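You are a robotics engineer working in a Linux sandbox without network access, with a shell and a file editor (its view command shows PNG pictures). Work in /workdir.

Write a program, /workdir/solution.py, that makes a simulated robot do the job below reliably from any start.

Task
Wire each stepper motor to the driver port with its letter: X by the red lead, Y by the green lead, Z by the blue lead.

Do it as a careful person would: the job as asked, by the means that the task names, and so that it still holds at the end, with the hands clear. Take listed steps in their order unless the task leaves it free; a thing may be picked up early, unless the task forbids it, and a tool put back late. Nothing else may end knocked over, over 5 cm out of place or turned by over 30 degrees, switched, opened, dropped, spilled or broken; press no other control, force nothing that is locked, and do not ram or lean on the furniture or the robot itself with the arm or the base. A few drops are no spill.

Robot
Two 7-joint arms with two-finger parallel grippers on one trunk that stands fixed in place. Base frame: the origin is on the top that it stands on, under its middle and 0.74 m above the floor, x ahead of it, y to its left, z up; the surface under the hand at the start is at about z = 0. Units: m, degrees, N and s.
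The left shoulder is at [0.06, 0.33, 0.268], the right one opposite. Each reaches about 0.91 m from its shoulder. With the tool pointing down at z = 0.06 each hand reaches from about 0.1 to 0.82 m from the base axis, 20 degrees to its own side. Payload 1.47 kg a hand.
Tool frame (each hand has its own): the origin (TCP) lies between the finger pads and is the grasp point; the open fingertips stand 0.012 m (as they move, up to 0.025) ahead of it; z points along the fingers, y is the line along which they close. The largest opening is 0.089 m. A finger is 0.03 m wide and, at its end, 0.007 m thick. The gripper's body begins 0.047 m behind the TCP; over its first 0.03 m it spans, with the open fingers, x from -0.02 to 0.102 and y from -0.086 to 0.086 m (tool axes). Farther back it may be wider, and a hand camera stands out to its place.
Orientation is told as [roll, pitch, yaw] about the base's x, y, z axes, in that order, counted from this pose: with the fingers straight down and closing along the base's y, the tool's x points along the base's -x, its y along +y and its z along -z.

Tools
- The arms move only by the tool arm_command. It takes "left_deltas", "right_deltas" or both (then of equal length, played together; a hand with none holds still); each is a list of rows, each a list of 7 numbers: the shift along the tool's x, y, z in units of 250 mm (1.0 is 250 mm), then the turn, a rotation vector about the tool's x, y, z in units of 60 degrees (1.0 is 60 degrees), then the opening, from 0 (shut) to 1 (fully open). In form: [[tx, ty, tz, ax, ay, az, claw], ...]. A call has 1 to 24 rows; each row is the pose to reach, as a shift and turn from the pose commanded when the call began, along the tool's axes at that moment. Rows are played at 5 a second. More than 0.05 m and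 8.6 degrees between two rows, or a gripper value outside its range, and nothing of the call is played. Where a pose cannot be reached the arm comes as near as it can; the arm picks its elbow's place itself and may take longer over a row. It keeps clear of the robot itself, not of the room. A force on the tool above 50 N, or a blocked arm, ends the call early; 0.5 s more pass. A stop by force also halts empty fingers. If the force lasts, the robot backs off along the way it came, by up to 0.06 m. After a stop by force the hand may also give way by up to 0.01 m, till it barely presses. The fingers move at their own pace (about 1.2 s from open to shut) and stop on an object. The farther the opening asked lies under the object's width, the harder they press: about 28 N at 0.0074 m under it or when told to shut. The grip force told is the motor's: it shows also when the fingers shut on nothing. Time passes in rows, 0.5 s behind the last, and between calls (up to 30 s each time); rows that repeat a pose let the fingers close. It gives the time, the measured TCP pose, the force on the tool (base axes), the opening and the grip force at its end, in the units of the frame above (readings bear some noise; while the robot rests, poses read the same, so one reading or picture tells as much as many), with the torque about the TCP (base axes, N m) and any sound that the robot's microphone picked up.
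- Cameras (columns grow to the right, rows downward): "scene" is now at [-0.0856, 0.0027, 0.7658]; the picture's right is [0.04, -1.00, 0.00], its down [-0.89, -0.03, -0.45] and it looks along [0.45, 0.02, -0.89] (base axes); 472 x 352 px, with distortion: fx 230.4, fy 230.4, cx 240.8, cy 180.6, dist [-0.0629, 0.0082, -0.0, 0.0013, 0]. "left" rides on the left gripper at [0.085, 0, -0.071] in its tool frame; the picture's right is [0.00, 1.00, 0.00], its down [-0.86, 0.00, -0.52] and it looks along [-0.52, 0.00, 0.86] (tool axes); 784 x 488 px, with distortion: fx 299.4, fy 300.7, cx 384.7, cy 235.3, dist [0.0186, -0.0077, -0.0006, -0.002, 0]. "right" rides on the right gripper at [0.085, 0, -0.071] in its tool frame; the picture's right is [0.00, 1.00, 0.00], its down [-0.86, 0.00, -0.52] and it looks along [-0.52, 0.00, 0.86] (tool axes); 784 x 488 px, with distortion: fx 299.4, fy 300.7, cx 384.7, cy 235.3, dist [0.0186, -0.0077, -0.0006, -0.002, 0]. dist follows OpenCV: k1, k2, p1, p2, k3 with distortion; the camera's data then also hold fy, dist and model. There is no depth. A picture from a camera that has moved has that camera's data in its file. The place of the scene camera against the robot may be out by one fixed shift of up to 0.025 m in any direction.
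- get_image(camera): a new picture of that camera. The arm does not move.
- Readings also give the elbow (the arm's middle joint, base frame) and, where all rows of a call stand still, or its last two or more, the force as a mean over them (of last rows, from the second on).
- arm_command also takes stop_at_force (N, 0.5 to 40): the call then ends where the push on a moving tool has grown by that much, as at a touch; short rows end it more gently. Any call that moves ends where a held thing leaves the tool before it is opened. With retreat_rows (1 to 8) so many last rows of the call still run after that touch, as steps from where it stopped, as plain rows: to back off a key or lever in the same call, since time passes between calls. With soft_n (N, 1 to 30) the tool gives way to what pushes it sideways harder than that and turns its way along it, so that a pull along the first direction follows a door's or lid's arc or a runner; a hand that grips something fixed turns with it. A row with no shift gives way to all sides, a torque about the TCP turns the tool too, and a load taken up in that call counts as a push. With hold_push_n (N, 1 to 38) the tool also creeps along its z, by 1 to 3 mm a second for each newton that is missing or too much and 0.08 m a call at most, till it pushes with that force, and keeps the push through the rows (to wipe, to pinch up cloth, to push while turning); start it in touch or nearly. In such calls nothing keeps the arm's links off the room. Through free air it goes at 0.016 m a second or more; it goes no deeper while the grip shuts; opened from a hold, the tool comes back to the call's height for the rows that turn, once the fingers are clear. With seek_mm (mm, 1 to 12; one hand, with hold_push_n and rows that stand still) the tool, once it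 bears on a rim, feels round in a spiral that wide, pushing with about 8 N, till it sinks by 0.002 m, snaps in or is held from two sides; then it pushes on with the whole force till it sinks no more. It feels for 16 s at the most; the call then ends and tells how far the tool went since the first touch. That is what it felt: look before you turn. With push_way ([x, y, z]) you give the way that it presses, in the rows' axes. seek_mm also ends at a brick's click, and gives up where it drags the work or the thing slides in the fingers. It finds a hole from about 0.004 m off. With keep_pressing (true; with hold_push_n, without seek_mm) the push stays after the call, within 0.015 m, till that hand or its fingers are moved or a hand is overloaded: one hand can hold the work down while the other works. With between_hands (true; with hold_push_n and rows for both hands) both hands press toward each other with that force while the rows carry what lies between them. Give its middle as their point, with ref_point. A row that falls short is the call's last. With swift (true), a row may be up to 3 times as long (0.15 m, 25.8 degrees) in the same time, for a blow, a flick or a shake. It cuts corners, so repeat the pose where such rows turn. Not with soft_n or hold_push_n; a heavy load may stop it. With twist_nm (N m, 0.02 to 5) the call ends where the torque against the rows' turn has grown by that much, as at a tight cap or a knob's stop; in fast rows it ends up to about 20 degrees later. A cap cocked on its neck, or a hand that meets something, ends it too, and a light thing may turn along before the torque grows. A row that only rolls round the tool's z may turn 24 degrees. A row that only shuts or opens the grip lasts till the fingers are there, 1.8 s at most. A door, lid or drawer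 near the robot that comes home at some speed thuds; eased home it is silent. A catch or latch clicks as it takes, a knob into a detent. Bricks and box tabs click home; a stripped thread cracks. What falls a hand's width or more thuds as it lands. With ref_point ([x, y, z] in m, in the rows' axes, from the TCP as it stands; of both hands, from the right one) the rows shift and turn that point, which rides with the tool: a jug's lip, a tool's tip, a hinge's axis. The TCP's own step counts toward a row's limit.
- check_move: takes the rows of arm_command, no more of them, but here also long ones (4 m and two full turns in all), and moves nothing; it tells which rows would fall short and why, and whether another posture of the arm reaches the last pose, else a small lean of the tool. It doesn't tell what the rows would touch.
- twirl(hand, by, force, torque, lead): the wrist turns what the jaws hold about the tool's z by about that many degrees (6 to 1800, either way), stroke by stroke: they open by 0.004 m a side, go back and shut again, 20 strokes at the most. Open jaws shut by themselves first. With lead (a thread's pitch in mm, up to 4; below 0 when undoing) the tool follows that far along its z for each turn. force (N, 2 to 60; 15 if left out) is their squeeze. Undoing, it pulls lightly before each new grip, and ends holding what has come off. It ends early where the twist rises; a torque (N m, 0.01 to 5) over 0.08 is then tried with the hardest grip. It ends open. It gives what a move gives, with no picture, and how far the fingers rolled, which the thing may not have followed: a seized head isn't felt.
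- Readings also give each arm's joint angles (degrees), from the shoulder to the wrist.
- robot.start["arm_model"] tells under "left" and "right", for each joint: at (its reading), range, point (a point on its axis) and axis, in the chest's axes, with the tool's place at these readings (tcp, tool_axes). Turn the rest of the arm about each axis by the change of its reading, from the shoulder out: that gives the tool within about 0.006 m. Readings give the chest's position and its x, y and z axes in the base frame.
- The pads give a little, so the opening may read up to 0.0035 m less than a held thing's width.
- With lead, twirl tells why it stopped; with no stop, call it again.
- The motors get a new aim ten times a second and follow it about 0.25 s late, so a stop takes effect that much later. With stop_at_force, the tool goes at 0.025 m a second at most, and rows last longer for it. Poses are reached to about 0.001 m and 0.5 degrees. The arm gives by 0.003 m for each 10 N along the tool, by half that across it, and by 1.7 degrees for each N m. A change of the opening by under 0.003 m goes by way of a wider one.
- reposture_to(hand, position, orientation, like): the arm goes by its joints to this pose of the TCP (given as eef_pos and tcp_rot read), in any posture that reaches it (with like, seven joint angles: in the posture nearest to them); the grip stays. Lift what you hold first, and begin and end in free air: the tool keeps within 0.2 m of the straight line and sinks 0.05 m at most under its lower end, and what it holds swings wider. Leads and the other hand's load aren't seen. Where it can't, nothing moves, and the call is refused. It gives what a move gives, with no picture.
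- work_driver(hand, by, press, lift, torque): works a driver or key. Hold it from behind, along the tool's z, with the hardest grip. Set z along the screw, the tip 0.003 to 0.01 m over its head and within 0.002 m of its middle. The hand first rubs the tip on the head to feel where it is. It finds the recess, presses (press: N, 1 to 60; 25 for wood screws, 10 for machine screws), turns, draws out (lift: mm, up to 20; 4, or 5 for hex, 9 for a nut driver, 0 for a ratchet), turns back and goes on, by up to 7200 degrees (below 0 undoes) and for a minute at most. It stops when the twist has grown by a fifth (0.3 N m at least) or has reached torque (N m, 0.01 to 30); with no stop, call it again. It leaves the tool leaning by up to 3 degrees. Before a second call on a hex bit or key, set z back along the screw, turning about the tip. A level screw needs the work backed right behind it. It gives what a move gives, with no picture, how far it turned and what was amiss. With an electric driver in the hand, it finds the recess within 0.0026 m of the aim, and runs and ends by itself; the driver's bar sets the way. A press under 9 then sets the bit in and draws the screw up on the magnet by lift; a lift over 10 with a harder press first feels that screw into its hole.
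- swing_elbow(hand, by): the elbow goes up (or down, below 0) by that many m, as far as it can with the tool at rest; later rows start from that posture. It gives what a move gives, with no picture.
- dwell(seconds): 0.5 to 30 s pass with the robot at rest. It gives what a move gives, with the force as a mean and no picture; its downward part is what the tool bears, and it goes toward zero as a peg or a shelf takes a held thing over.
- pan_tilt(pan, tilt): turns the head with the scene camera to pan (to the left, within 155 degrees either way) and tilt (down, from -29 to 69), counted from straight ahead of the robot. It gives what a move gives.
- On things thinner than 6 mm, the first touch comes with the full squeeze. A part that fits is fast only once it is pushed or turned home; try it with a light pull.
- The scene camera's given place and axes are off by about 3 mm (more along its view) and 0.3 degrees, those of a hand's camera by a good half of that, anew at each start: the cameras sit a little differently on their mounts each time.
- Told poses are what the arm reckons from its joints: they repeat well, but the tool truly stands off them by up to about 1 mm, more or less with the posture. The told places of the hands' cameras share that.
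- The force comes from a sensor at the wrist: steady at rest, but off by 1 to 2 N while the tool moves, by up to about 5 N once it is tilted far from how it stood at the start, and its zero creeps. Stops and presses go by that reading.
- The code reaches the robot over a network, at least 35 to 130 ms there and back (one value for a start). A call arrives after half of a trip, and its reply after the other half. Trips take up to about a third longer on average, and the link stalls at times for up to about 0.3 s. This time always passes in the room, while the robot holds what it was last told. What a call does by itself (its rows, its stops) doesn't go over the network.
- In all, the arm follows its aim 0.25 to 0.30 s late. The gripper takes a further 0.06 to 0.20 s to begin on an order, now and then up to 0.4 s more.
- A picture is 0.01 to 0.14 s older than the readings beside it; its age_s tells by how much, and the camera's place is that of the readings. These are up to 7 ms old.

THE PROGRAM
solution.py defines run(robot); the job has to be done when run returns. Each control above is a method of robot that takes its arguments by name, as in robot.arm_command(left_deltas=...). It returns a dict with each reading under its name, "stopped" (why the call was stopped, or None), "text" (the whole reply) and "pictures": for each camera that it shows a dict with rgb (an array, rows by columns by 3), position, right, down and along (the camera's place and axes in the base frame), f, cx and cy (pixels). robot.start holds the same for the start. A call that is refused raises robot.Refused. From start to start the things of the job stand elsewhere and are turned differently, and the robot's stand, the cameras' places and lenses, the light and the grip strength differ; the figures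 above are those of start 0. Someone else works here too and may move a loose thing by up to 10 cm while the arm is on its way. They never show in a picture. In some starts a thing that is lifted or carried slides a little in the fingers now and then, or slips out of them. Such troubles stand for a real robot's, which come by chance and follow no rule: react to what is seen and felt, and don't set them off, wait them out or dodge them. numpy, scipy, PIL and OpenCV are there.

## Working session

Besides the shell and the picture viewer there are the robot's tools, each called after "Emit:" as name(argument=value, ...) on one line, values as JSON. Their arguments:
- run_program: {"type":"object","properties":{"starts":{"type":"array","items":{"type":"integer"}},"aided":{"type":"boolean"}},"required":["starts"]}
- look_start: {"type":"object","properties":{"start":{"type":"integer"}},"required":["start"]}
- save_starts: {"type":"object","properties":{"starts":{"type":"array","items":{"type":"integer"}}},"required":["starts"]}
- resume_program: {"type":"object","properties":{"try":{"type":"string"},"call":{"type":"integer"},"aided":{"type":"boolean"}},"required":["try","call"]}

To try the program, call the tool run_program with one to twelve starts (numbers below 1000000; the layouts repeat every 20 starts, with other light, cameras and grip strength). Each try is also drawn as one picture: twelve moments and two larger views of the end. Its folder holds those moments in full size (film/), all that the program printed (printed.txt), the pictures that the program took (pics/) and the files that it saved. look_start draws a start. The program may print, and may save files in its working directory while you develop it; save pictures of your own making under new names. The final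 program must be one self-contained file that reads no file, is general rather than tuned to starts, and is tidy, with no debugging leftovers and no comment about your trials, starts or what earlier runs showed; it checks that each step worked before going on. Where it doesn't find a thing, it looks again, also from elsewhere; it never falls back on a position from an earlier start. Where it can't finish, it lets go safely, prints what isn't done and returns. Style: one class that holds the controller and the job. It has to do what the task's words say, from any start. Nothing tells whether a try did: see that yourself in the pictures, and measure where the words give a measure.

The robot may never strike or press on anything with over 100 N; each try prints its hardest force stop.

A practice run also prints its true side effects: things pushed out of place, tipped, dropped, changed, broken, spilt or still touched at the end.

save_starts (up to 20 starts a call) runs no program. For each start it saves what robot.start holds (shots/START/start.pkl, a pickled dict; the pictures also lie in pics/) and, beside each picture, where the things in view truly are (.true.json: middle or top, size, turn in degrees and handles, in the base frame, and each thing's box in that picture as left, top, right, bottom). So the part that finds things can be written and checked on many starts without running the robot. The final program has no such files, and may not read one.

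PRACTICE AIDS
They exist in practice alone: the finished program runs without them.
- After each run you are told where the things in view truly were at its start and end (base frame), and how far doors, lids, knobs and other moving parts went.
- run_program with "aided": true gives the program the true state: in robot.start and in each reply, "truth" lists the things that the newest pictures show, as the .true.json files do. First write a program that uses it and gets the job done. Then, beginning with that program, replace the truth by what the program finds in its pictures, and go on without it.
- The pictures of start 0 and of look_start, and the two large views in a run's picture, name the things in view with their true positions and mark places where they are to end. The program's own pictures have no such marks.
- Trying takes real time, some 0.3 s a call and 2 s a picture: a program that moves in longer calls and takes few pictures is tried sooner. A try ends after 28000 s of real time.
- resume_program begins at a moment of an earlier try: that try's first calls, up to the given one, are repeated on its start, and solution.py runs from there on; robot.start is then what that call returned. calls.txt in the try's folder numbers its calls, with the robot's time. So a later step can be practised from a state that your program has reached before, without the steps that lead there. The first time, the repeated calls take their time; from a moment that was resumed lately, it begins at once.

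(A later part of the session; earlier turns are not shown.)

```bash
cd /workdir && cat dev/job.py
```

```text
# Grasps and working poses

HANDS = {"right": -1, "left": 1}
LEADS = {"X": "red", "Y": "green", "Z": "blue"}
DESK = (np.array([0.05, -0.45, -0.005]), np.array([0.58, 0.52, 0.09]))
# Openings of the fingers: to take a plug, and to leave a seated one between its neighbours.
AJAR, LOOSE = 0.36, 0.29
# The number of setbacks after which the job is given up.
PATIENCE = 40
# The hands' working poses: x, y of the left hand, y of the right hand, z, yaw toward the hand's own side, pitch.
STATIONS = {"lookout": (0.48, 0.20, -0.10, 0.33, 10, 37), "aside": (0.38, 0.52, -0.45, 0.38, 50, 10),
            "watch": (0.46, 0.08, -0.08, 0.23, 50, 65), "catch": (0.393, -0.025, 0.025, 0.173, 50, 65),
            "wide": (0.40, 0.22, -0.18, 0.42, 65, 40), "pair": (0.42, 0.17, -0.10, 0.25, 45, 50)}
# A plug's pose in the tool frame when it is held ready to go in: the fingers lean to its metal tip and leave that free.
GRIP = np.array([-0.019, 0.0, 0.0237]), plug_axes(np.array([-0.9063, 0.0, 0.4226]), np.array([-0.4226, 0.0, -0.9063]))
AIR_VIEWS = (0.08, 0.065), (0.08, -0.065), (0.05,)


def other(hand):
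    return "left" if hand == "right" else "right"


def placed(x, y, z, yaw, pitch):
    return np.array([x, y, z]), tool_axes(yaw, pitch)


def station(hand, name):
    x, left, right, z, yaw, pitch = STATIONS[name]
    return placed(x, left if hand == "left" else right, z, HANDS[hand] * yaw, pitch)


def shifted(pose, by):
    return pose[0] + by, pose[1]


def backed(pose, by, across=0.0, under=0.0):
    """The pose drawn back along the fingers, shifted along their closing line and away from the camera's side."""
    return shifted(pose, pose[1] @ [-under, across, -by])


def compose(pose, local):
    return pose[0] + pose[1] @ local[0], pose[1] @ local[1]


def inverse(pose):
    return -pose[1].T @ pose[0], pose[1].T


def middle_of(plug):
    return plug[0] - 0.0115 * plug[1][:, 0]


def catch_spot(hand):
    return compose(station(hand, "catch"), GRIP)[0]


def hanging(hand, grip, yaw):
    """A pose from which the lead's lower plug hangs where the other hand can catch it."""
    axes = tool_axes(HANDS[hand] * yaw, 45 if grip[1][0, 0] > 0 else 10)
    outward = -axes @ grip[1][:, 0]
    bend = np.arccos(-outward[2])
    arc = 0.045 * ((1 - np.cos(bend)) * unit(outward * [1, 1, 0]) + (bend - np.sin(bend)) * UP)
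    return catch_spot(other(hand)) - (axes @ grip[0] + 0.034 * outward + arc - 0.4 * UP), axes


def holding(hand, grip, root, yaw, rise):
    """The pose in which the cord leaves the held plug at root, turned by yaw toward the other hand and rising so steeply."""
    axes = tool_axes(HANDS[hand] * yaw, rise) @ DOWNWARD
    return compose((root + 0.034 * axes[:, 0], axes), inverse(grip))


def ways_up(hand, grip, end=130):
    """The two ways round by which the wrist can turn to the hanging pose."""
    return [[hanging(hand, grip, yaw), hanging(hand, grip, end)] for yaw in (80, 190)]


def desk_grasp(plug, near):
    """The pose in which to take a plug that lies, with the tool's x the way round that is nearer to near."""
    way = plug[1][:, 0] * np.sign(plug[1][:, 0] @ near)
    place = middle_of(plug)
    return placed(*place[:2], max(place[2], 0.0065) + 0.0215, np.degrees(np.arctan2(-way[1], -way[0])), 0)


def air_grasp(plug):
    """The pose in which to take a hanging plug, and the degrees by which it is tipped to keep off cord and desk."""
    def tipped(angle):
        axes = plug[1] @ turn([0, np.radians(angle), 0])
        return compose((middle_of(plug) + 0.0115 * axes[:, 0], axes), inverse(GRIP))

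    def slope(angle):
        return max(abs(tipped(angle)[1][2, 2] + 0.27) - 0.39, 0)

    angle = min(sorted(range(-75, 76, 5), key=abs), key=slope)
    return tipped(angle), angle


def lattice(low, high, step=0.012):
    return np.array(list(itertools.product(*(np.linspace(a, b, 2 + int((b - a) / step)) for a, b in zip(low, high)))))


# Points that fill the fingers, the gripper's body and its camera, in the tool frame.
HAND_POINTS = np.vstack([lattice((-0.015, -0.023, 0.0), (0.015, 0.023, 0.0252)),
                         lattice((-0.015, -0.04, -0.02), (0.015, 0.04, 0.0)),
                         lattice((-0.022, -0.06, -0.07), (0.022, 0.06, -0.035)),
                         lattice((-0.035, -0.05, -0.14), (0.035, 0.05, -0.08)),
                         lattice((0.075, -0.015, -0.095), (0.105, 0.015, -0.06))])


class Wiring:
    """Takes each lead by both plugs, one in each hand, and seats them in the ports with its letter."""

    def __init__(self, robot):
        self.robot, self.state = robot, robot.start
        self.troubles = (RuntimeError, ValueError, robot.Refused)
        chest = np.array(self.state["chest position"]), np.array(self.state["chest axes"])
        self.arms = {hand: make_arm(self.state["arm_model"][hand], side, *chest) for hand, side in HANDS.items()}
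        self.camera_shifts = {hand: camera_shift(self.state["pictures"][hand], *self.pose(hand), self.gap(hand))[0]
                              for hand in HANDS}
        self.openings = dict.fromkeys(HANDS, 1.0)
        self.grips = {}  # for each hand that holds a plug, the plug's pose in the tool frame
        self.bends = {}  # and the degrees by which the cord is bent behind it
        self.ready = set()  # the hands whose plug can go into a port as it is held
        self.rows = {}  # the rows of ports as last seen
        self.seated = []  # letter and row of each port that has its plug
        self.doubted = set()  # those of them that looked empty at the last survey
        self.letter = None  # the lead in work
        self.setbacks = 0
        self.streak = 0  # setbacks since the last step that worked

    # Controller

    def pose(self, hand):
        roll, pitch, yaw = self.state[hand + "_tcp_rot"]
        return np.array(self.state[hand + "_eef_pos"]), tool_axes(yaw, pitch, roll)

    def gap(self, hand):
        return self.state[hand + "_finger_gap"]

    def force(self, hand):
        return self.state[hand + "_ft_force"]

    def joints(self, hand):
        return np.array(self.state[hand + "_joint angles"])

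    def ways(self, targets, step, angle=8.0):
        """The poses of the hands, step by step, on the straight ways to their targets."""
        count = max(len(between(self.pose(hand), pose, step, angle)) for hand, pose in targets.items())
        ways = [between(self.pose(hand), pose, step, angle, count) for hand, pose in targets.items()]
        return [dict(zip(targets, poses)) for poses in zip(*ways)]

    def deltas(self, rows):
        def row(hand, pose):
            shift, spin = compose(inverse(self.pose(hand)), pose)
            return [*(shift / 0.25).tolist(), *(Rotation.from_matrix(spin).as_rotvec(degrees=True) / 60).tolist(),
                    self.openings[hand]]

        return {hand + "_deltas": [row(hand, poses[hand]) for poses in rows] for hand in rows[0]}

    def heard(self, sound):
        return sound in (self.state.get("heard") or "")

    def holds_flat(self, hand):
        """Whether the fingers are as far apart as a plug's body is wide."""
        return 0.014 < self.gap(hand) < 0.0165

    def take(self, reply):
        """Takes over the readings of a reply and checks that the plugs are still held or seated."""
        self.state = reply
        if self.heard("snap"):
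            return
        slid = {hand for hand in self.ready if not self.holds_flat(hand)}
        lost = {hand for hand in self.grips if self.gap(hand) < 0.002}
        self.ready -= slid
        self.grips = {hand: grip for hand, grip in self.grips.items() if hand not in lost}
        if self.heard("pop") and len(self.done(self.letter)) == 1:
            self.seated.remove((self.letter, *self.done(self.letter)))
            raise RuntimeError("a plug was pulled out of its port")
        if slid or lost:
            raise RuntimeError("a plug slipped out of the fingers" if lost else "a plug slid in the fingers")

    def command(self, rows, **options):
        self.take(self.robot.arm_command(**self.deltas(rows), **options))

    def move(self, targets, step=0.035, touch=None):
        """Moves the hands together, each straight to its pose; False if a touch of that force ended the move."""
        wary = touch or self.streak or any(hand in self.grips or min(pose[0][2], self.pose(hand)[0][2]) < 0.19
                                           for hand, pose in targets.items())
        calm = {hand: self.force(hand) for hand in targets}
        for leg in self.ways(targets, min(0.16, 22 * step), 30.0):
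            rows = self.ways(leg, step)
            if "every row is in reach" not in self.robot.check_move(**self.deltas(rows))["text"]:
                raise RuntimeError("a pose is out of reach")
            load = max(math.dist(self.force(hand), calm[hand]) for hand in targets)
            guard = {"stop_at_force": touch or max(7 - load, 5)} if wary else {}
            self.command(rows, **guard)
            if self.state["stopped"] and touch:
                return False
            if self.state["stopped"]:
                if len(self.grips) == 2:
                    self.let_go(min(HANDS, key=lambda hand: (hand in self.ready, self.pose(hand)[0][2])), 0.6)
                raise RuntimeError("a move was stopped")
            for hand in targets:
                self.mind_elbow(hand)
        return True

    def attempt(self, action, *arguments):
        """Does something whose failure must not keep the robot from what follows."""
        with contextlib.suppress(*self.troubles):
            action(*arguments)

    def swivel(self, hand):
        return elbow_swivel(self.arms[hand], arm_frames(self.arms[hand], self.joints(hand))[2])[0]

    def reposture(self, hand, pose, joints):
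        """Goes by the joints to the pose, in about that posture; False if there is no way."""
        angles = Rotation.from_matrix(pose[1] @ DOWNWARD).as_euler("xyz", degrees=True)
        try:
            self.take(self.robot.reposture_to(hand=hand, position=pose[0].tolist(), orientation=angles.tolist(),
                                              like=joints.tolist()))
        except self.robot.Refused:
            return False
        return True

    def mind_elbow(self, hand):
        """Brings an elbow that has drifted back to its place, while the hand is in free air."""
        arm, pose = self.arms[hand], self.pose(hand)
        if pose[0][2] < 0.07 or abs(self.swivel(hand) - SWIVEL) < 10:
            return
        for swivel in np.arange(self.swivel(hand), 5, 20) + 20:
            joints = solve_arm(arm, pose, self.joints(hand), swivel, 20)
            if joints is None or not self.reposture(hand, pose, joints):
                return
        if (goal := solve_arm(arm, pose, self.joints(hand), rounds=20)) is not None:
            rise = arm_frames(arm, goal)[2][3, 2] - arm_frames(arm, self.joints(hand))[2][3, 2]
            with contextlib.suppress(self.robot.Refused):
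                self.take(self.robot.swing_elbow(hand=hand, by=float(rise)))

    def spare(self, hand, way):
        return follow(self.arms[hand], self.joints(hand), [self.pose(hand)] + way)

    def travel(self, hand, way):
        """Brings the hand to the way's first pose, in a posture that can follow the rest."""
        arm = self.arms[hand]
        if self.joints(hand)[1] < 0 or self.swivel(hand) < 15 or self.spare(hand, way) < min(8, spare_along(arm, way) - 2):
            for swivel in (SWIVEL, SWIVEL - 15, SWIVEL + 15):
                if (joints := posture(arm, way[0], swivel)) is not None and self.reposture(hand, way[0], joints):
                    break
        self.move({hand: way[0]})

    def withdraw(self, hand):
        """Draws a hand that is down among the things back along its fingers."""
        for back in (0.06, 0.0):
            if self.pose(hand)[0][2] < 0.13:
                self.attempt(self.move, {hand: shifted(backed(self.pose(hand), back), 0.07 * UP)}, 0.02)

    def set_fingers(self, hand, opening):
        self.openings[hand] = opening
        self.command([{hand: self.pose(hand)}] * 2)

    def close_on(self, hand, plug, least=0.009):
        """Shuts the fingers and notes how the plug sits between them."""
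        self.set_fingers(hand, 0.0)
        if self.gap(hand) < least:
            self.open_and_back_off(hand, AJAR)
            raise RuntimeError("the fingers missed the lead")
        place, axes = compose(inverse(self.pose(hand)), plug)
        way = unit(axes[:, 0] * [1, 0, 1])
        self.grips[hand] = middle_of((place, axes)) * [1, 0, 1] + 0.0115 * way, plug_axes(way, -UP)
        self.bends[hand] = 0.0

    def let_go(self, hand, opening):
        self.grips.pop(hand, None)
        self.ready.discard(hand)
        self.set_fingers(hand, opening)

    def open_and_back_off(self, hand, opening):
        self.let_go(hand, opening)
        self.move({hand: backed(self.pose(hand), 0.05)}, 0.015)

    def look(self, hand):
        picture = self.robot.get_image(camera=hand)["pictures"][hand]
        return make_view(picture, self.pose(hand)[1] @ self.camera_shifts[hand])

    def look_round(self, hand, pose, *offsets):
        """Views from beside and behind a pose of the tool."""
        views = []
        for offset in offsets:
            self.move({hand: backed(pose, *offset)}, 0.03)
            views.append(self.look(hand))
        return views

    # Finding things

    def note_rows(self, views):
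        """Notes where the rows of ports are now, as far as they show."""
        for kind, box in BOXES.items():
            rows = [row for view in views if (row := find_row(view, box))
                    and list(row.labels) == list(self.rows.get(kind, row).labels)]
            if rows:
                self.rows[kind] = max(rows, key=lambda row: row.score)

    def vary(self, *choices):
        """Another one of the choices after each setback."""
        return choices[self.setbacks % len(choices)]

    def survey(self):
        """Looks down on the work with both hands, from another place after each setback."""
        for hand, side in HANDS.items():
            offset = self.vary((0, 0, 0), (0.01, 0.1 * side, 0.02), (-0.02, -0.03 * side, -0.02))
            self.travel(hand, [shifted(station(hand, "lookout"), offset)])
        views = [self.look(hand) for hand in HANDS]
        self.note_rows(views)
        if len(self.rows) < len(BOXES) or np.ptp([row.middle[0] for row in self.rows.values()]) < 0.04:
            self.rows = {}
            raise RuntimeError("the two rows of labels are not in sight")
        missing = {port for port in self.seated if self.shows_empty(views, *port)}
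        self.seated = [port for port in self.seated if port not in missing & self.doubted]
        self.doubted = missing - self.doubted
        if missing:
            raise RuntimeError("a plug does not show in its port")
        return views

    def seat(self, letter, kind):
        """The pose of a plug that is home in that port."""
< truncated lines 327-402 >
...d, 0.03), (0.05,))
        plug = self.nearest_plug(views, middle_of(plug), 0.025)
        grasp = desk_grasp(plug, grasp[1][:, 0])
        self.move({hand: shifted(grasp, 0.018 * UP)}, 0.015)
        self.move({hand: grasp}, 0.004, touch=6)
        self.close_on(hand, plug)
        self.move({hand: way[2]}, 0.025)

    def hang(self, hand):
        """Lifts the held plug till the lead hangs free; after two misses less high, as a looped cord hangs short."""
        way = max(ways_up(hand, self.grips[hand], self.vary(130, 165, 100)), key=lambda way: self.spare(hand, way))
        if self.pose(hand)[0][2] < 0.24:
            self.move({hand: shifted(self.pose(hand), 0.12 * UP)}, 0.025)
        if self.pose(hand)[0][2] < 0.44:
            self.travel(other(hand), [station(other(hand), "aside")])
            self.travel(hand, way)
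        self.move({hand: shifted(way[1], -0.08 * (self.streak % 4 > 1) * UP)}, 0.025)

    def present(self, hand, plug):
        """Turns and shifts the holding hand till the hanging plug shows this hand a broad face."""
        holder, options = other(hand), []
        spot = catch_spot(hand)
        spot[2] = np.clip(plug[0][2], spot[2] - 0.01, spot[2] + 0.02)
        for spin, sign in itertools.product(range(-100, 101, 10), (1, -1)):
            change = turn(np.radians(spin) * UP)
            motion = spot - change @ plug[0], change
            hold, offered = compose(motion, self.pose(holder)), compose(motion, (plug[0], plug[1] * [1, sign, sign]))
            grasp, tipped = air_grasp(offered)
            stray = np.degrees(np.arccos(np.clip(grasp[1][:, 2] @ station(hand, "catch")[1][:, 2], -1, 1)))
            if stray < 50:
                way = [backed(grasp, *offset) for offset in AIR_VIEWS] + [grasp]
                spare = min(self.spare(holder, [hold]), self.spare(hand, way))
                steep = max(-grasp[1][2, 2] - 0.5, 0)
                if spare > 0:
                    options.append((3 * min(spare, 15) - stray - abs(spin) / 10 - 150 * steep - 50 * bool(tipped), hold, offered))
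        if not options:
            raise RuntimeError("the plug hangs too far askew")
        _, hold, offered = max(options, key=lambda option: option[0])
        self.move({holder: hold}, 0.015)
        self.take(self.robot.dwell(seconds=2))
        return offered

    def catch(self, hand):
        """Lets the lead hang from the other hand and takes its lower plug, if possible ready to go in."""
        holder, watch = other(hand), station(hand, "watch")
        self.openings[hand] = AJAR
        self.hang(holder)
        self.travel(hand, [shifted(watch, [0.0, 0.1 * HANDS[hand], 0.05]), watch, station(hand, "catch"), station(hand, "pair")])
        self.take(self.robot.dwell(seconds=3))
        views = self.look_round(hand, watch, (0.0, 0.06), (0.0, -0.06))
        plug = self.nearest_plug(views, catch_spot(hand), np.array([0.15, 0.15, 0.1]))
        self.move({hand: watch}, 0.025)
        offered = self.present(hand, plug)
        views = self.look_round(hand, air_grasp(offered)[0], *AIR_VIEWS)
        place, axes = self.nearest_plug(views, middle_of(offered), 0.03, 0.07 + 0.03 * self.streak)
        facing = max(np.vstack([axes.T[1:], -axes.T[1:]]), key=lambda face: face @ offered[1][:, 2])
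        plug = place, plug_axes(axes[:, 0], facing)
        grasp, tipped = air_grasp(plug)
        self.move({hand: backed(grasp, 0.03)}, 0.02)
        self.move({hand: grasp}, 0.01)
        self.close_on(hand, plug)
        if not self.holds_flat(hand):
            self.open_and_back_off(hand, AJAR)
            raise RuntimeError("the hanging plug would not sit in the fingers")
        if (-25 if holder in self.ready else -10) <= tipped <= 0:
            self.ready.add(hand)
        elif tipped > 0:
            self.bends[hand] = min(np.degrees(np.arcsin(plug[1][2, 2])), 40.0)
        slack = hanging(holder, self.grips[holder], 130)
        slack[0][2] = min(slack[0][2] - 0.02, self.pose(holder)[0][2])
        self.move({holder: slack, hand: shifted(station(hand, "catch"), 0.02 * UP)}, 0.02)
        if hand not in self.ready:
            raise RuntimeError("the plug hung askew and has to be taken anew")
        if holder in self.ready:
            self.move({holder: station(holder, "wide"), hand: station(hand, "pair")}, 0.025)
            self.move({holder: station(holder, "pair")}, 0.025)

    def let_hang(self, hand):
        """Draws the lead straight, against any bend behind a plug, then lets this hand's plug hang from the other one."""
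        holder = other(hand)
        apart = {each: holding(each, self.grips[each], [0.4, 0.158 * side, 0.45], 90, 12 + self.bends[each])
                 for each, side in HANDS.items()}
        self.move(apart, 0.025)
        self.command([{hand: apart[hand]}] * 24, hold_push_n=5, push_way=(HANDS[hand] * apart[hand][1][1]).tolist())
        self.move({hand: apart[hand]}, 0.025)
        # The hand tips back far enough to keep its camera behind the cord.
        rise = 55 + np.degrees(np.arcsin(self.grips[hand][1][2, 0]))
        below = holding(hand, self.grips[hand], catch_spot(hand) + [0.0, 0.05 * HANDS[hand], 0.065], 70, rise)
        self.move({hand: below, holder: hanging(holder, self.grips[holder], 80)}, 0.025)
        self.open_and_back_off(hand, 0.6)

    def put_down(self):
        """Lays the held lead on the desk before the driver and lets go."""
        x = self.rows["driver"].middle[0] + 0.09
        tethered = len(self.grips) + len(self.done(self.letter)) > 1
        moves = [{hand: station(hand, "aside")} for hand in HANDS if hand not in self.grips]
        for y, z in ((0.12, 0.2), (0.12, 0.03)) if tethered else ((-0.08, 0.4), (0.2, 0.03)):
            moves.append({hand: holding(hand, grip, [x, y * HANDS[hand], z], 90, 25) for hand, grip in self.grips.items()})
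        for targets in moves:
            self.attempt(self.move, targets)
        for hand in list(self.grips):
            self.attempt(self.let_go, hand, 0.5)

    # Plugging in

    def waiting(self, hand, y, yaw):
        return placed(self.rows["driver"].middle[0] + 0.055, y, 0.15, yaw * HANDS[hand], 50)

    def way_in(self, hand, kind, grip):
        """The tool's poses before the driver, above the port and with the plug home."""
        home = compose(self.seat(self.letter, kind), inverse(grip))
        anchor = self.seat(self.letter, "motor")[0][1]
        y = np.clip(home[0][1] + 0.02 * HANDS[hand], anchor - 0.16, anchor + 0.16)
        return [self.waiting(hand, y, 25), shifted(home, 0.055 * UP), home]

    def approach(self, hand, kind, grip):
        """Brings the hand before the driver with the other one beside it, and looks at the ports and the grips."""
        before = self.way_in(hand, kind, grip)[0]
        self.move({hand: before, other(hand): self.waiting(other(hand), before[0][1] - 0.25 * HANDS[hand], 40)}, 0.025)
        views = {each: self.look(each) for each in HANDS}
        self.note_rows(views.values())
        for each in list(self.ready):
            self.check_grip(each, views[each])

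    def check_grip(self, hand, view):
        """Corrects for a plug that has slid a little in the fingers; one that slid far must be taken anew."""
        place, axes = self.grips[hand]
        shift = held_plug_shift(view, LEADS[self.letter], *compose(self.pose(hand), (place, axes)))
        if shift is None or abs(shift) > 0.005:
            self.ready.discard(hand)
            raise RuntimeError("a plug sits badly in the fingers")
        self.grips[hand] = place - shift * axes[:, 2], axes

    def sight_label(self, view, kind):
        """Takes the port's place from its label at close range, unless a cord covers that."""
        row = self.rows[kind]
        label = find_label(view, BOXES[kind], row.labels[self.letter], row.yaw, 0.008)
        if label.score > 0.7 and max(label.letters, key=label.letters.get) == self.letter:
            row.labels[self.letter] = label.place
        elif label.score > 0.85:
            raise RuntimeError(f"the {kind}'s {self.letter} label is not where it was")

    def press(self, hand, way, force, **options):
        self.command([{hand: pose} for pose in way], hold_push_n=force, push_way=(-UP @ self.pose(hand)[1]).tolist(), **options)

    def push_home(self, hand, home, aside):
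        """Sets the plug down aside of the port, slides it there, and presses; True once it snaps."""
        if not self.move({hand: shifted(home, aside + 0.022 * UP)}, 0.005, touch=8):
            return False
        self.move({hand: shifted(home, aside + (0.005 if np.any(aside) else -0.002) * UP)}, 0.002, touch=5)
        if np.any(aside):
            self.press(hand, between(self.pose(hand), shifted(self.pose(hand), -aside), 0.0015), 3)
        for force, within, feel in ((16, 0.015, {}), (16, 0.015, {"seek_mm": 4}), (24, 0.008, {})):
            if not self.heard("snap") and self.pose(hand)[0][2] < home[0][2] + within:
                self.press(hand, [self.pose(hand)] * 8, force, **feel)
        return self.heard("snap")

    def insert(self, hand, kind):
        """Seats the hand's plug in the port with its letter and lets go."""
        self.approach(hand, kind, self.grips[hand])
        before, above, home = self.way_in(hand, kind, self.grips[hand])
        self.move({hand: above}, 0.02)
        view = self.look(hand)
        self.check_grip(hand, view)
        self.sight_label(view, kind)
        home = self.way_in(hand, kind, self.grips[hand])[-1]
        # Sliding in from the side shoves away a cord that lies over the port.
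        aside = np.dot([(0, 0), (0.018, 0.01), (0.018, -0.01)][self.streak % 3], level(self.rows[kind].yaw))
        if not self.push_home(hand, home, aside):
            if self.streak % 3 == 2:
                self.ready.discard(hand)
            self.move({hand: shifted(self.pose(hand), 0.04 * UP)}, 0.004, touch=15)
            raise RuntimeError("the plug did not snap home")
        self.seated.append((self.letter, kind))
        self.open_and_back_off(hand, LOOSE)
        self.retreat(hand, shifted(before, [0.04, 0.0, 0.03]))

    def retreat(self, hand, pose):
        """Leaves a seated plug along the fingers, so that loops slide off; the other hand lifts off a cord that catches."""
        start = self.pose(hand)
        for _ in range(2):
            if all(self.move({hand: each}, 0.025, touch=5) for each in (backed(start, 0.08), pose)):
                return
            self.move({hand: start}, 0.025, touch=10)
            if other(hand) in self.grips:
                self.move({other(hand): placed(*start[0][:2] - [0.04, 0.1 * HANDS[hand]], 0.33, 0, 25)}, 0.025)
        raise RuntimeError("the hand is caught in the cord")

    def unplug(self, kind):
        """Takes the lead's seated plug out again, to get at its other one."""
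        free = [hand for hand in HANDS if hand not in self.grips]
        hand = max(free, key=lambda hand: spare_along(self.arms[hand], self.way_in(hand, kind, GRIP)))
        for each in free:
            self.openings[each] = LOOSE
            self.travel(each, [station(each, "pair")])
        self.approach(hand, kind, GRIP)
        self.move({hand: backed(self.way_in(hand, kind, GRIP)[-1], 0.045)}, 0.02)
        self.sight_label(self.look(hand), kind)
        before, above, home = self.way_in(hand, kind, GRIP)
        self.move({hand: home}, 0.005, touch=6)
        self.close_on(hand, self.seat(self.letter, kind))
        self.seated.remove((self.letter, kind))
        self.move({hand: shifted(home, 0.02 * UP)}, 0.002, touch=25)
        if self.holds_flat(hand):
            self.ready.add(hand)
        self.move({hand: above}, 0.01)
        self.move({hand: before}, 0.02)

    # The job

    def next_lead(self, letters, views):
        """The lead that lies over the driver, else the one with the shortest span; another one if that keeps resisting."""
        row = self.rows["driver"]
        ahead, left = level(row.yaw)
        top = row.middle + lattice((-0.05, -0.08, 0.003), (0.005, 0.08, 0.02), 0.004) @ np.array([ahead, left, UP])

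        def urgency(letter):
            seen = np.min([sample(colour_mask(view, LEADS[letter]), project(view, top)) for view in views], axis=0)
            span = np.linalg.norm(self.seat(letter, "motor")[0] - self.seat(letter, "driver")[0])
            return float(np.sum(seen > 0.5) > 8) - span

        return sorted(letters, key=urgency, reverse=True)[self.streak // 9 % len(letters)]

    def motor_hand(self):
        """The hand on the motor's side; in doubt the one that leaves the slack on the far side of the ports yet to fill."""
        motor, driver = (self.seat(self.letter, kind)[0][1] for kind in ("motor", "driver"))
        later = [self.seat(letter, "driver")[0][1] - driver for letter in LEADS if not self.done(letter)]
        return "left" if motor - driver + 1.5 * np.mean(later) > 0 else "right"

    def step(self):
        """Does the next thing that the state of the work calls for; False once nothing is left."""
        done = self.done(self.letter)
        if len(done) == 1 and self.ready:
            self.insert(*self.ready, *(set(BOXES) - set(done)))
        elif len(done) == 1:
            self.unplug(*done)
        elif len(self.ready) == 2:
            self.insert(self.motor_hand(), "motor")
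        elif len(self.grips) == 2:
            self.let_hang(next(hand for hand in self.grips if hand not in self.ready))
        elif self.grips:
            self.catch(other(*self.grips))
        else:
            views = self.survey()
            letters = [letter for letter in LEADS if len(self.done(letter)) < len(BOXES)]
            if not letters:
                return False
            self.letter = self.next_lead(letters, views)
            if not self.done(self.letter):
                (self.lay_anew if self.streak % 3 == 2 else self.pick)(views)
        return True

    def tidy(self):
        """After a setback: frees the hands, and lays down a lead that keeps resisting."""
        for hand in HANDS:
            if hand not in self.grips and not self.openings[hand]:
                self.attempt(self.let_go, hand, AJAR)
        if self.grips and (self.streak % 4 == 0 or self.setbacks >= PATIENCE):
            self.put_down()
        for hand in HANDS:
            self.withdraw(hand)

    def run(self):
        while self.setbacks < PATIENCE:
            try:
                if not self.step():
                    print("All three motors are wired.")
                    return
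                self.streak = 0
            except self.troubles as setback:
                print(f"Setback: {setback}.")
                self.setbacks += 1
                self.streak += 1
                self.tidy()
        for letter, kind in itertools.product(LEADS, BOXES):
            if kind not in self.done(letter):
                print(f"Not done: the {LEADS[letter]} lead is not in the {kind}'s {letter} port.")


def run(robot):
    Wiring(robot).run()
```

```bash
cd /workdir && sed -n 322,408p dev/job.py; cat dev/arm.py; cat dev/lib.py; cat dev/ed.py
```

```text
            raise RuntimeError("a plug does not show in its port")
        return views

    def seat(self, letter, kind):
        """The pose of a plug that is home in that port."""
        row = self.rows[kind]
        ahead = level(row.yaw)[0]
        return row.labels[letter] - BOXES[kind].setback * ahead + 0.002 * UP, plug_axes(-UP, ahead)

    def shows_empty(self, views, letter, kind):
        """Whether the views that take in the port all show it without its plug."""
        body = self.seat(letter, kind)[0] + np.linspace(0.006, 0.024, 8)[:, None] * UP
        return 0 <= max(sample(colour_mask(view, LEADS[letter]), project(view, body), -9.0).mean() for view in views) < 0.5

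    def done(self, letter):
        return [kind for each, kind in self.seated if each == letter]

    def clearance(self, pose):
        """How far a hand at that pose stays from the rig, the driver and the seated plugs."""
        blocks = [(self.rows["driver"], (-0.0215, 0.0), (0.034, 0.088, 0.034)),
                  (self.rows["motor"], (-0.0143, -0.027), (0.032, 0.19, 0.039))]
        blocks = [(row.middle, row.yaw, offset, half) for row, offset, half in blocks]
        blocks += [(label, self.rows["motor"].yaw, (-0.0143, -0.052), (0.021, 0.021, 0.072))
                   for label in self.rows["motor"].labels.values()]
        blocks += [(self.seat(*port)[0], self.rows[port[1]].yaw, (0.0, 0.0), (0.007, 0.008, 0.072)) for port in self.seated]
        points = pose[0] + HAND_POINTS @ pose[1].T
        distances = []
        for middle, yaw, offset, half in blocks:
            local = np.column_stack([(points - middle) @ np.transpose(level(yaw)) - offset, points[:, 2]])
            distances.append(np.min(np.max(np.abs(local) - half, axis=1)))
        return min(distances)

    def nearest_plug(self, views, place, reach, limit=0.12):
        """The pose of the lead's plug that is nearest to place, from all views or else from any two of them."""
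        for some in [views, *itertools.combinations(views[::-1], 2)]:
            if plugs := find_plugs(some, LEADS[self.letter], place - reach, place + reach, limit):
                return min(plugs, key=lambda plug: np.linalg.norm(plug[0] - place))
        raise RuntimeError(f"the {LEADS[self.letter]} plug is not where it was expected")

    # Taking a lead

    def reach_for(self, plugs):
        """Brings the hand that suits best over the one of these that it can best take."""
        options = []
        for plug, hand, sign in itertools.product(plugs, HANDS, (1, -1)):
            grasp = desk_grasp(plug, sign * plug[1][:, 0])
            way = [shifted(grasp, 0.28 * UP), grasp, shifted(grasp, 0.32 * UP)]
            room = self.clearance(grasp)
            outlying = max(np.abs(grasp[0][1] + HAND_POINTS @ grasp[1][1]).max() - 0.3, 0)
            for onward in ways_up(hand, compose(inverse(grasp), plug)) + [[]] if room > 0.002 else ():
                if (spare := spare_along(self.arms[hand], way + onward)) > 0:
                    score = min(spare, 20) / (1 if onward else 6) + 4 * sign + 600 * min(room, 0.025) - 100 * outlying
                    options.append((score, hand, plug, way + onward))
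        if not options:
            raise RuntimeError(f"no part of the {LEADS[self.letter]} lead lies free to be taken")
        _, hand, plug, way = max(options, key=lambda option: option[0])
        self.travel(other(hand), [station(other(hand), "aside")])
        self.openings[hand] = AJAR
        self.travel(hand, way)
        return hand, plug, way

    def lay_anew(self, views):
        """Lifts a lead whose plugs cannot be taken by its cord and lays it out on the free desk."""
        spots = free_cord(views, LEADS[self.letter], LEADS.values(), *DESK)
        some = np.random.default_rng(self.setbacks).permutation(len(spots))[:8]
        hand, part, way = self.reach_for([(spots[k][0] + 0.0115 * spots[k][1], plug_axes(spots[k][1], UP)) for k in some])
        self.move({hand: shifted(way[1], 0.018 * UP)}, 0.02, touch=6)
        self.move({hand: shifted(way[1], -0.003 * UP)}, 0.003, touch=4)
        self.close_on(hand, part, 0.002)
        try:
            self.move({hand: way[2]}, 0.025)
        finally:
            self.put_down()
        raise RuntimeError(f"the {LEADS[self.letter]} lead had to be laid out anew")

    def pick(self, views):
        """Picks one plug of the loose lead off the desk and lifts it."""
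        hand, plug, way = self.reach_for(find_plugs(views, LEADS[self.letter], *DESK)[:2])
        grasp = way[1]
        inward = np.sign(grasp[1][:, 1] @ ([0.45, 0.07, 0.0] - grasp[0]))
        views = self.look_round(hand, grasp, (0.12, 0.09 * inward, 0.03), (0.12, -0.04 * inward, 0.03), (0.05,))
        plug = self.nearest_plug(views, middle_of(plug), 0.025)
        grasp = desk_grasp(plug, grasp[1][:, 0])
        self.move({hand: shifted(grasp, 0.018 * UP)}, 0.015)
        self.move({hand: grasp}, 0.004, touch=6)
        self.close_on(hand, plug)
        self.move({hand: way[2]}, 0.025)


# Arms

# Degrees by which an elbow is kept outward from its highest place: clear of the cords and of things on the desk.
SWIVEL = 45


def between(start, end, step=0.04, angle=8.0, least=1):
    """Evenly spaced poses on the straight way from one pose to another, without the first."""
    spin = cv2.Rodrigues(start[1].T @ end[1])[0][:, 0]
    count = max(least, math.ceil(np.linalg.norm(end[0] - start[0]) / step), math.ceil(np.degrees(np.linalg.norm(spin)) / angle))
    return [(start[0] + (end[0] - start[0]) * k / count, start[1] @ turn(spin * k / count)) for k in range(1, count + 1)]


def make_arm(model, side, chest, chest_axes):
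    return SimpleNamespace(side=side, at=np.array(model["at"]), limits=np.array(model["range"]).T,
                           points=chest + np.array(model["point"]) @ chest_axes, axes=unit(np.array(model["axis"]) @ chest_axes),
                           tcp=chest + np.array(model["tcp"]) @ chest_axes, tool=(np.array(model["tool_axes"]) @ chest_axes).T)


def arm_frames(arm, joints):
    """The tool's place and axes, and a point and the direction of each joint's axis."""
    spin, shift, points, axes = np.eye(3), np.zeros(3), [], []
    for point, axis, change in zip(arm.points, arm.axes, np.radians(joints - arm.at)):
        points.append(spin @ point + shift)
        axes.append(spin @ axis)
        spin = spin @ turn(axis * change)
        shift = points[-1] - spin @ point
    return spin @ arm.tcp + shift, spin @ arm.tool, np.array(points), np.array(axes)


def elbow_swivel(arm, points):
    """The elbow's angle about the line from shoulder to wrist, and the way in which it moves as that grows."""
    line, elbow = unit(points[5] - points[0]), points[3] - points[0]
    outward = unit(np.cross(UP, line)) * arm.side
    return np.degrees(np.arctan2(elbow @ outward, elbow @ np.cross(line, outward) * arm.side)), np.cross(elbow, line) * arm.side


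def solve_arm(arm, pose, joints, swivel=SWIVEL, rounds=8):
    """Joint angles near the given ones that bring the tool to the pose and the elbow to that swivel, or None."""
    for _ in range(rounds):
        place, tool, points, axes = arm_frames(arm, joints)
        angle, swing = elbow_swivel(arm, points)
        error = np.concatenate([pose[0] - place, 0.3 * cv2.Rodrigues(pose[1] @ tool.T)[0][:, 0],
                                [np.radians(swivel - angle) * np.linalg.norm(swing)]])
        if np.linalg.norm(error) < 0.002:
            return joints
        jacobian = np.vstack([np.cross(axes, place - points).T, 0.3 * axes.T,
                              np.cross(axes, points[3] - points) @ unit(swing) * (np.arange(7) < 3)])
        change = jacobian.T @ np.linalg.solve(jacobian @ jacobian.T + 1e-4 * np.eye(7), error)
        joints = joints + np.degrees(change) * min(1.0, 0.4 / np.abs(change).max())
    return None


def posture(arm, pose, swivel=SWIVEL):
    """The joint angles in which the arm works at that pose, or None."""
    offset = pose[0] - arm.points[0]
    bearing = np.degrees(np.arctan2(offset[1], offset[0])) * arm.axes[0, 2]
    joints = solve_arm(arm, pose, np.array([bearing - 70, 45, 70, 110, 0, 80, 0]), swivel, 40)
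    return None if joints is None else (joints + 180) % 360 - 180


def comfort(arm, joints):
    """Degrees to spare before a joint's end, an upright upper arm, a stretched arm or a straight wrist."""
    return min(*(joints - arm.limits[0]), *(arm.limits[1] - joints), abs(joints[1]), joints[3] - 30, joints[5] - 10)


def follow(arm, joints, way):
    """The least that the arm has to spare as it goes along the way from these joint angles."""
    spare = math.inf
    for pose in [way[0]] + [pose for leg in itertools.pairwise(way) for pose in between(*leg, 0.07, 20.0)]:
        joints = joints if joints is None else solve_arm(arm, pose, joints)
        if joints is None or (spare := min(spare, comfort(arm, joints))) <= 0:
            return 0.0
    return spare


def spare_along(arm, way):
    return follow(arm, posture(arm, way[0]), way)
import pickle,glob,sys,time,json,re
exec(open('dev/vision.py').read()); exec(open('dev/arm.py').read()); exec(open('dev/job.py').read())
np.set_printoptions(precision=1,suppress=True,linewidth=200)
def load(run,n):
    r=pickle.load(open(glob.glob(f'runs/{run}/{n:03d}_*.pkl')[0],'rb'))
    h,p=list(r['pictures'].items())[0]; s=r['state']
    r['poses']={k:(np.array(s[k+'_eef_pos']),tool_axes(*s[k+'_tcp_rot'][::-1])) for k in HANDS}
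    v=make_view(p,r['poses'][h][1]@r['shift'][h]); v.r=r; v.hand=h
    return v
def crop(v,place,axes=None,half=45,k=4,mask=None,parts=None):
    c=project(v,place-(0 if axes is None else 0.011*axes[:,0]))
    M=np.array([[k,0,k*(half-c[0])],[0,k,k*(half-c[1])]])
    src=v.rgb[:,:,::-1] if mask is None else np.dstack([colour_mask(v,mask)*255]*3)
    im=np.ascontiguousarray(np.uint8(np.clip(cv2.warpAffine(np.ascontiguousarray(src),M,(2*half*k,)*2,flags=cv2.INTER_CUBIC),0,255)))
    if axes is not None:
        for part in parts or (BODY,TIP,RELIEF):
            q=(project(v,place+part@axes.T)-c+half)*k
            cv2.polylines(im,[np.int32(cv2.convexHull(q.astype(np.float32))*8)],True,(0,255,255),1,cv2.LINE_AA,3)
    return im
def sheet(ims,cols,out='view/a.png'):
    ims=list(ims)
    while len(ims)%cols: ims.append(ims[0]*0)
    cv2.imwrite(out,np.vstack([np.hstack(ims[i:i+cols]) for i in range(0,len(ims),cols)]))
def tplugs(v,colour): return [t for t in v.r.get('truth') or [] if t['name']==colour+' plug']
class Ed:
    def __init__(self,p): self.p=p; self.s=open(p).read()
    def rep(self,a,b):
        assert self.s.count(a)==1,(self.s.count(a),a)
        self.s=self.s.replace(a,b)
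    def cut(self,a,b,new):
        i=self.s.index(a); j=self.s.index(b,i) if b else len(self.s)
        self.s=self.s[:i]+new+self.s[j:]
    def save(self): open(self.p,'w').write(self.s)
```

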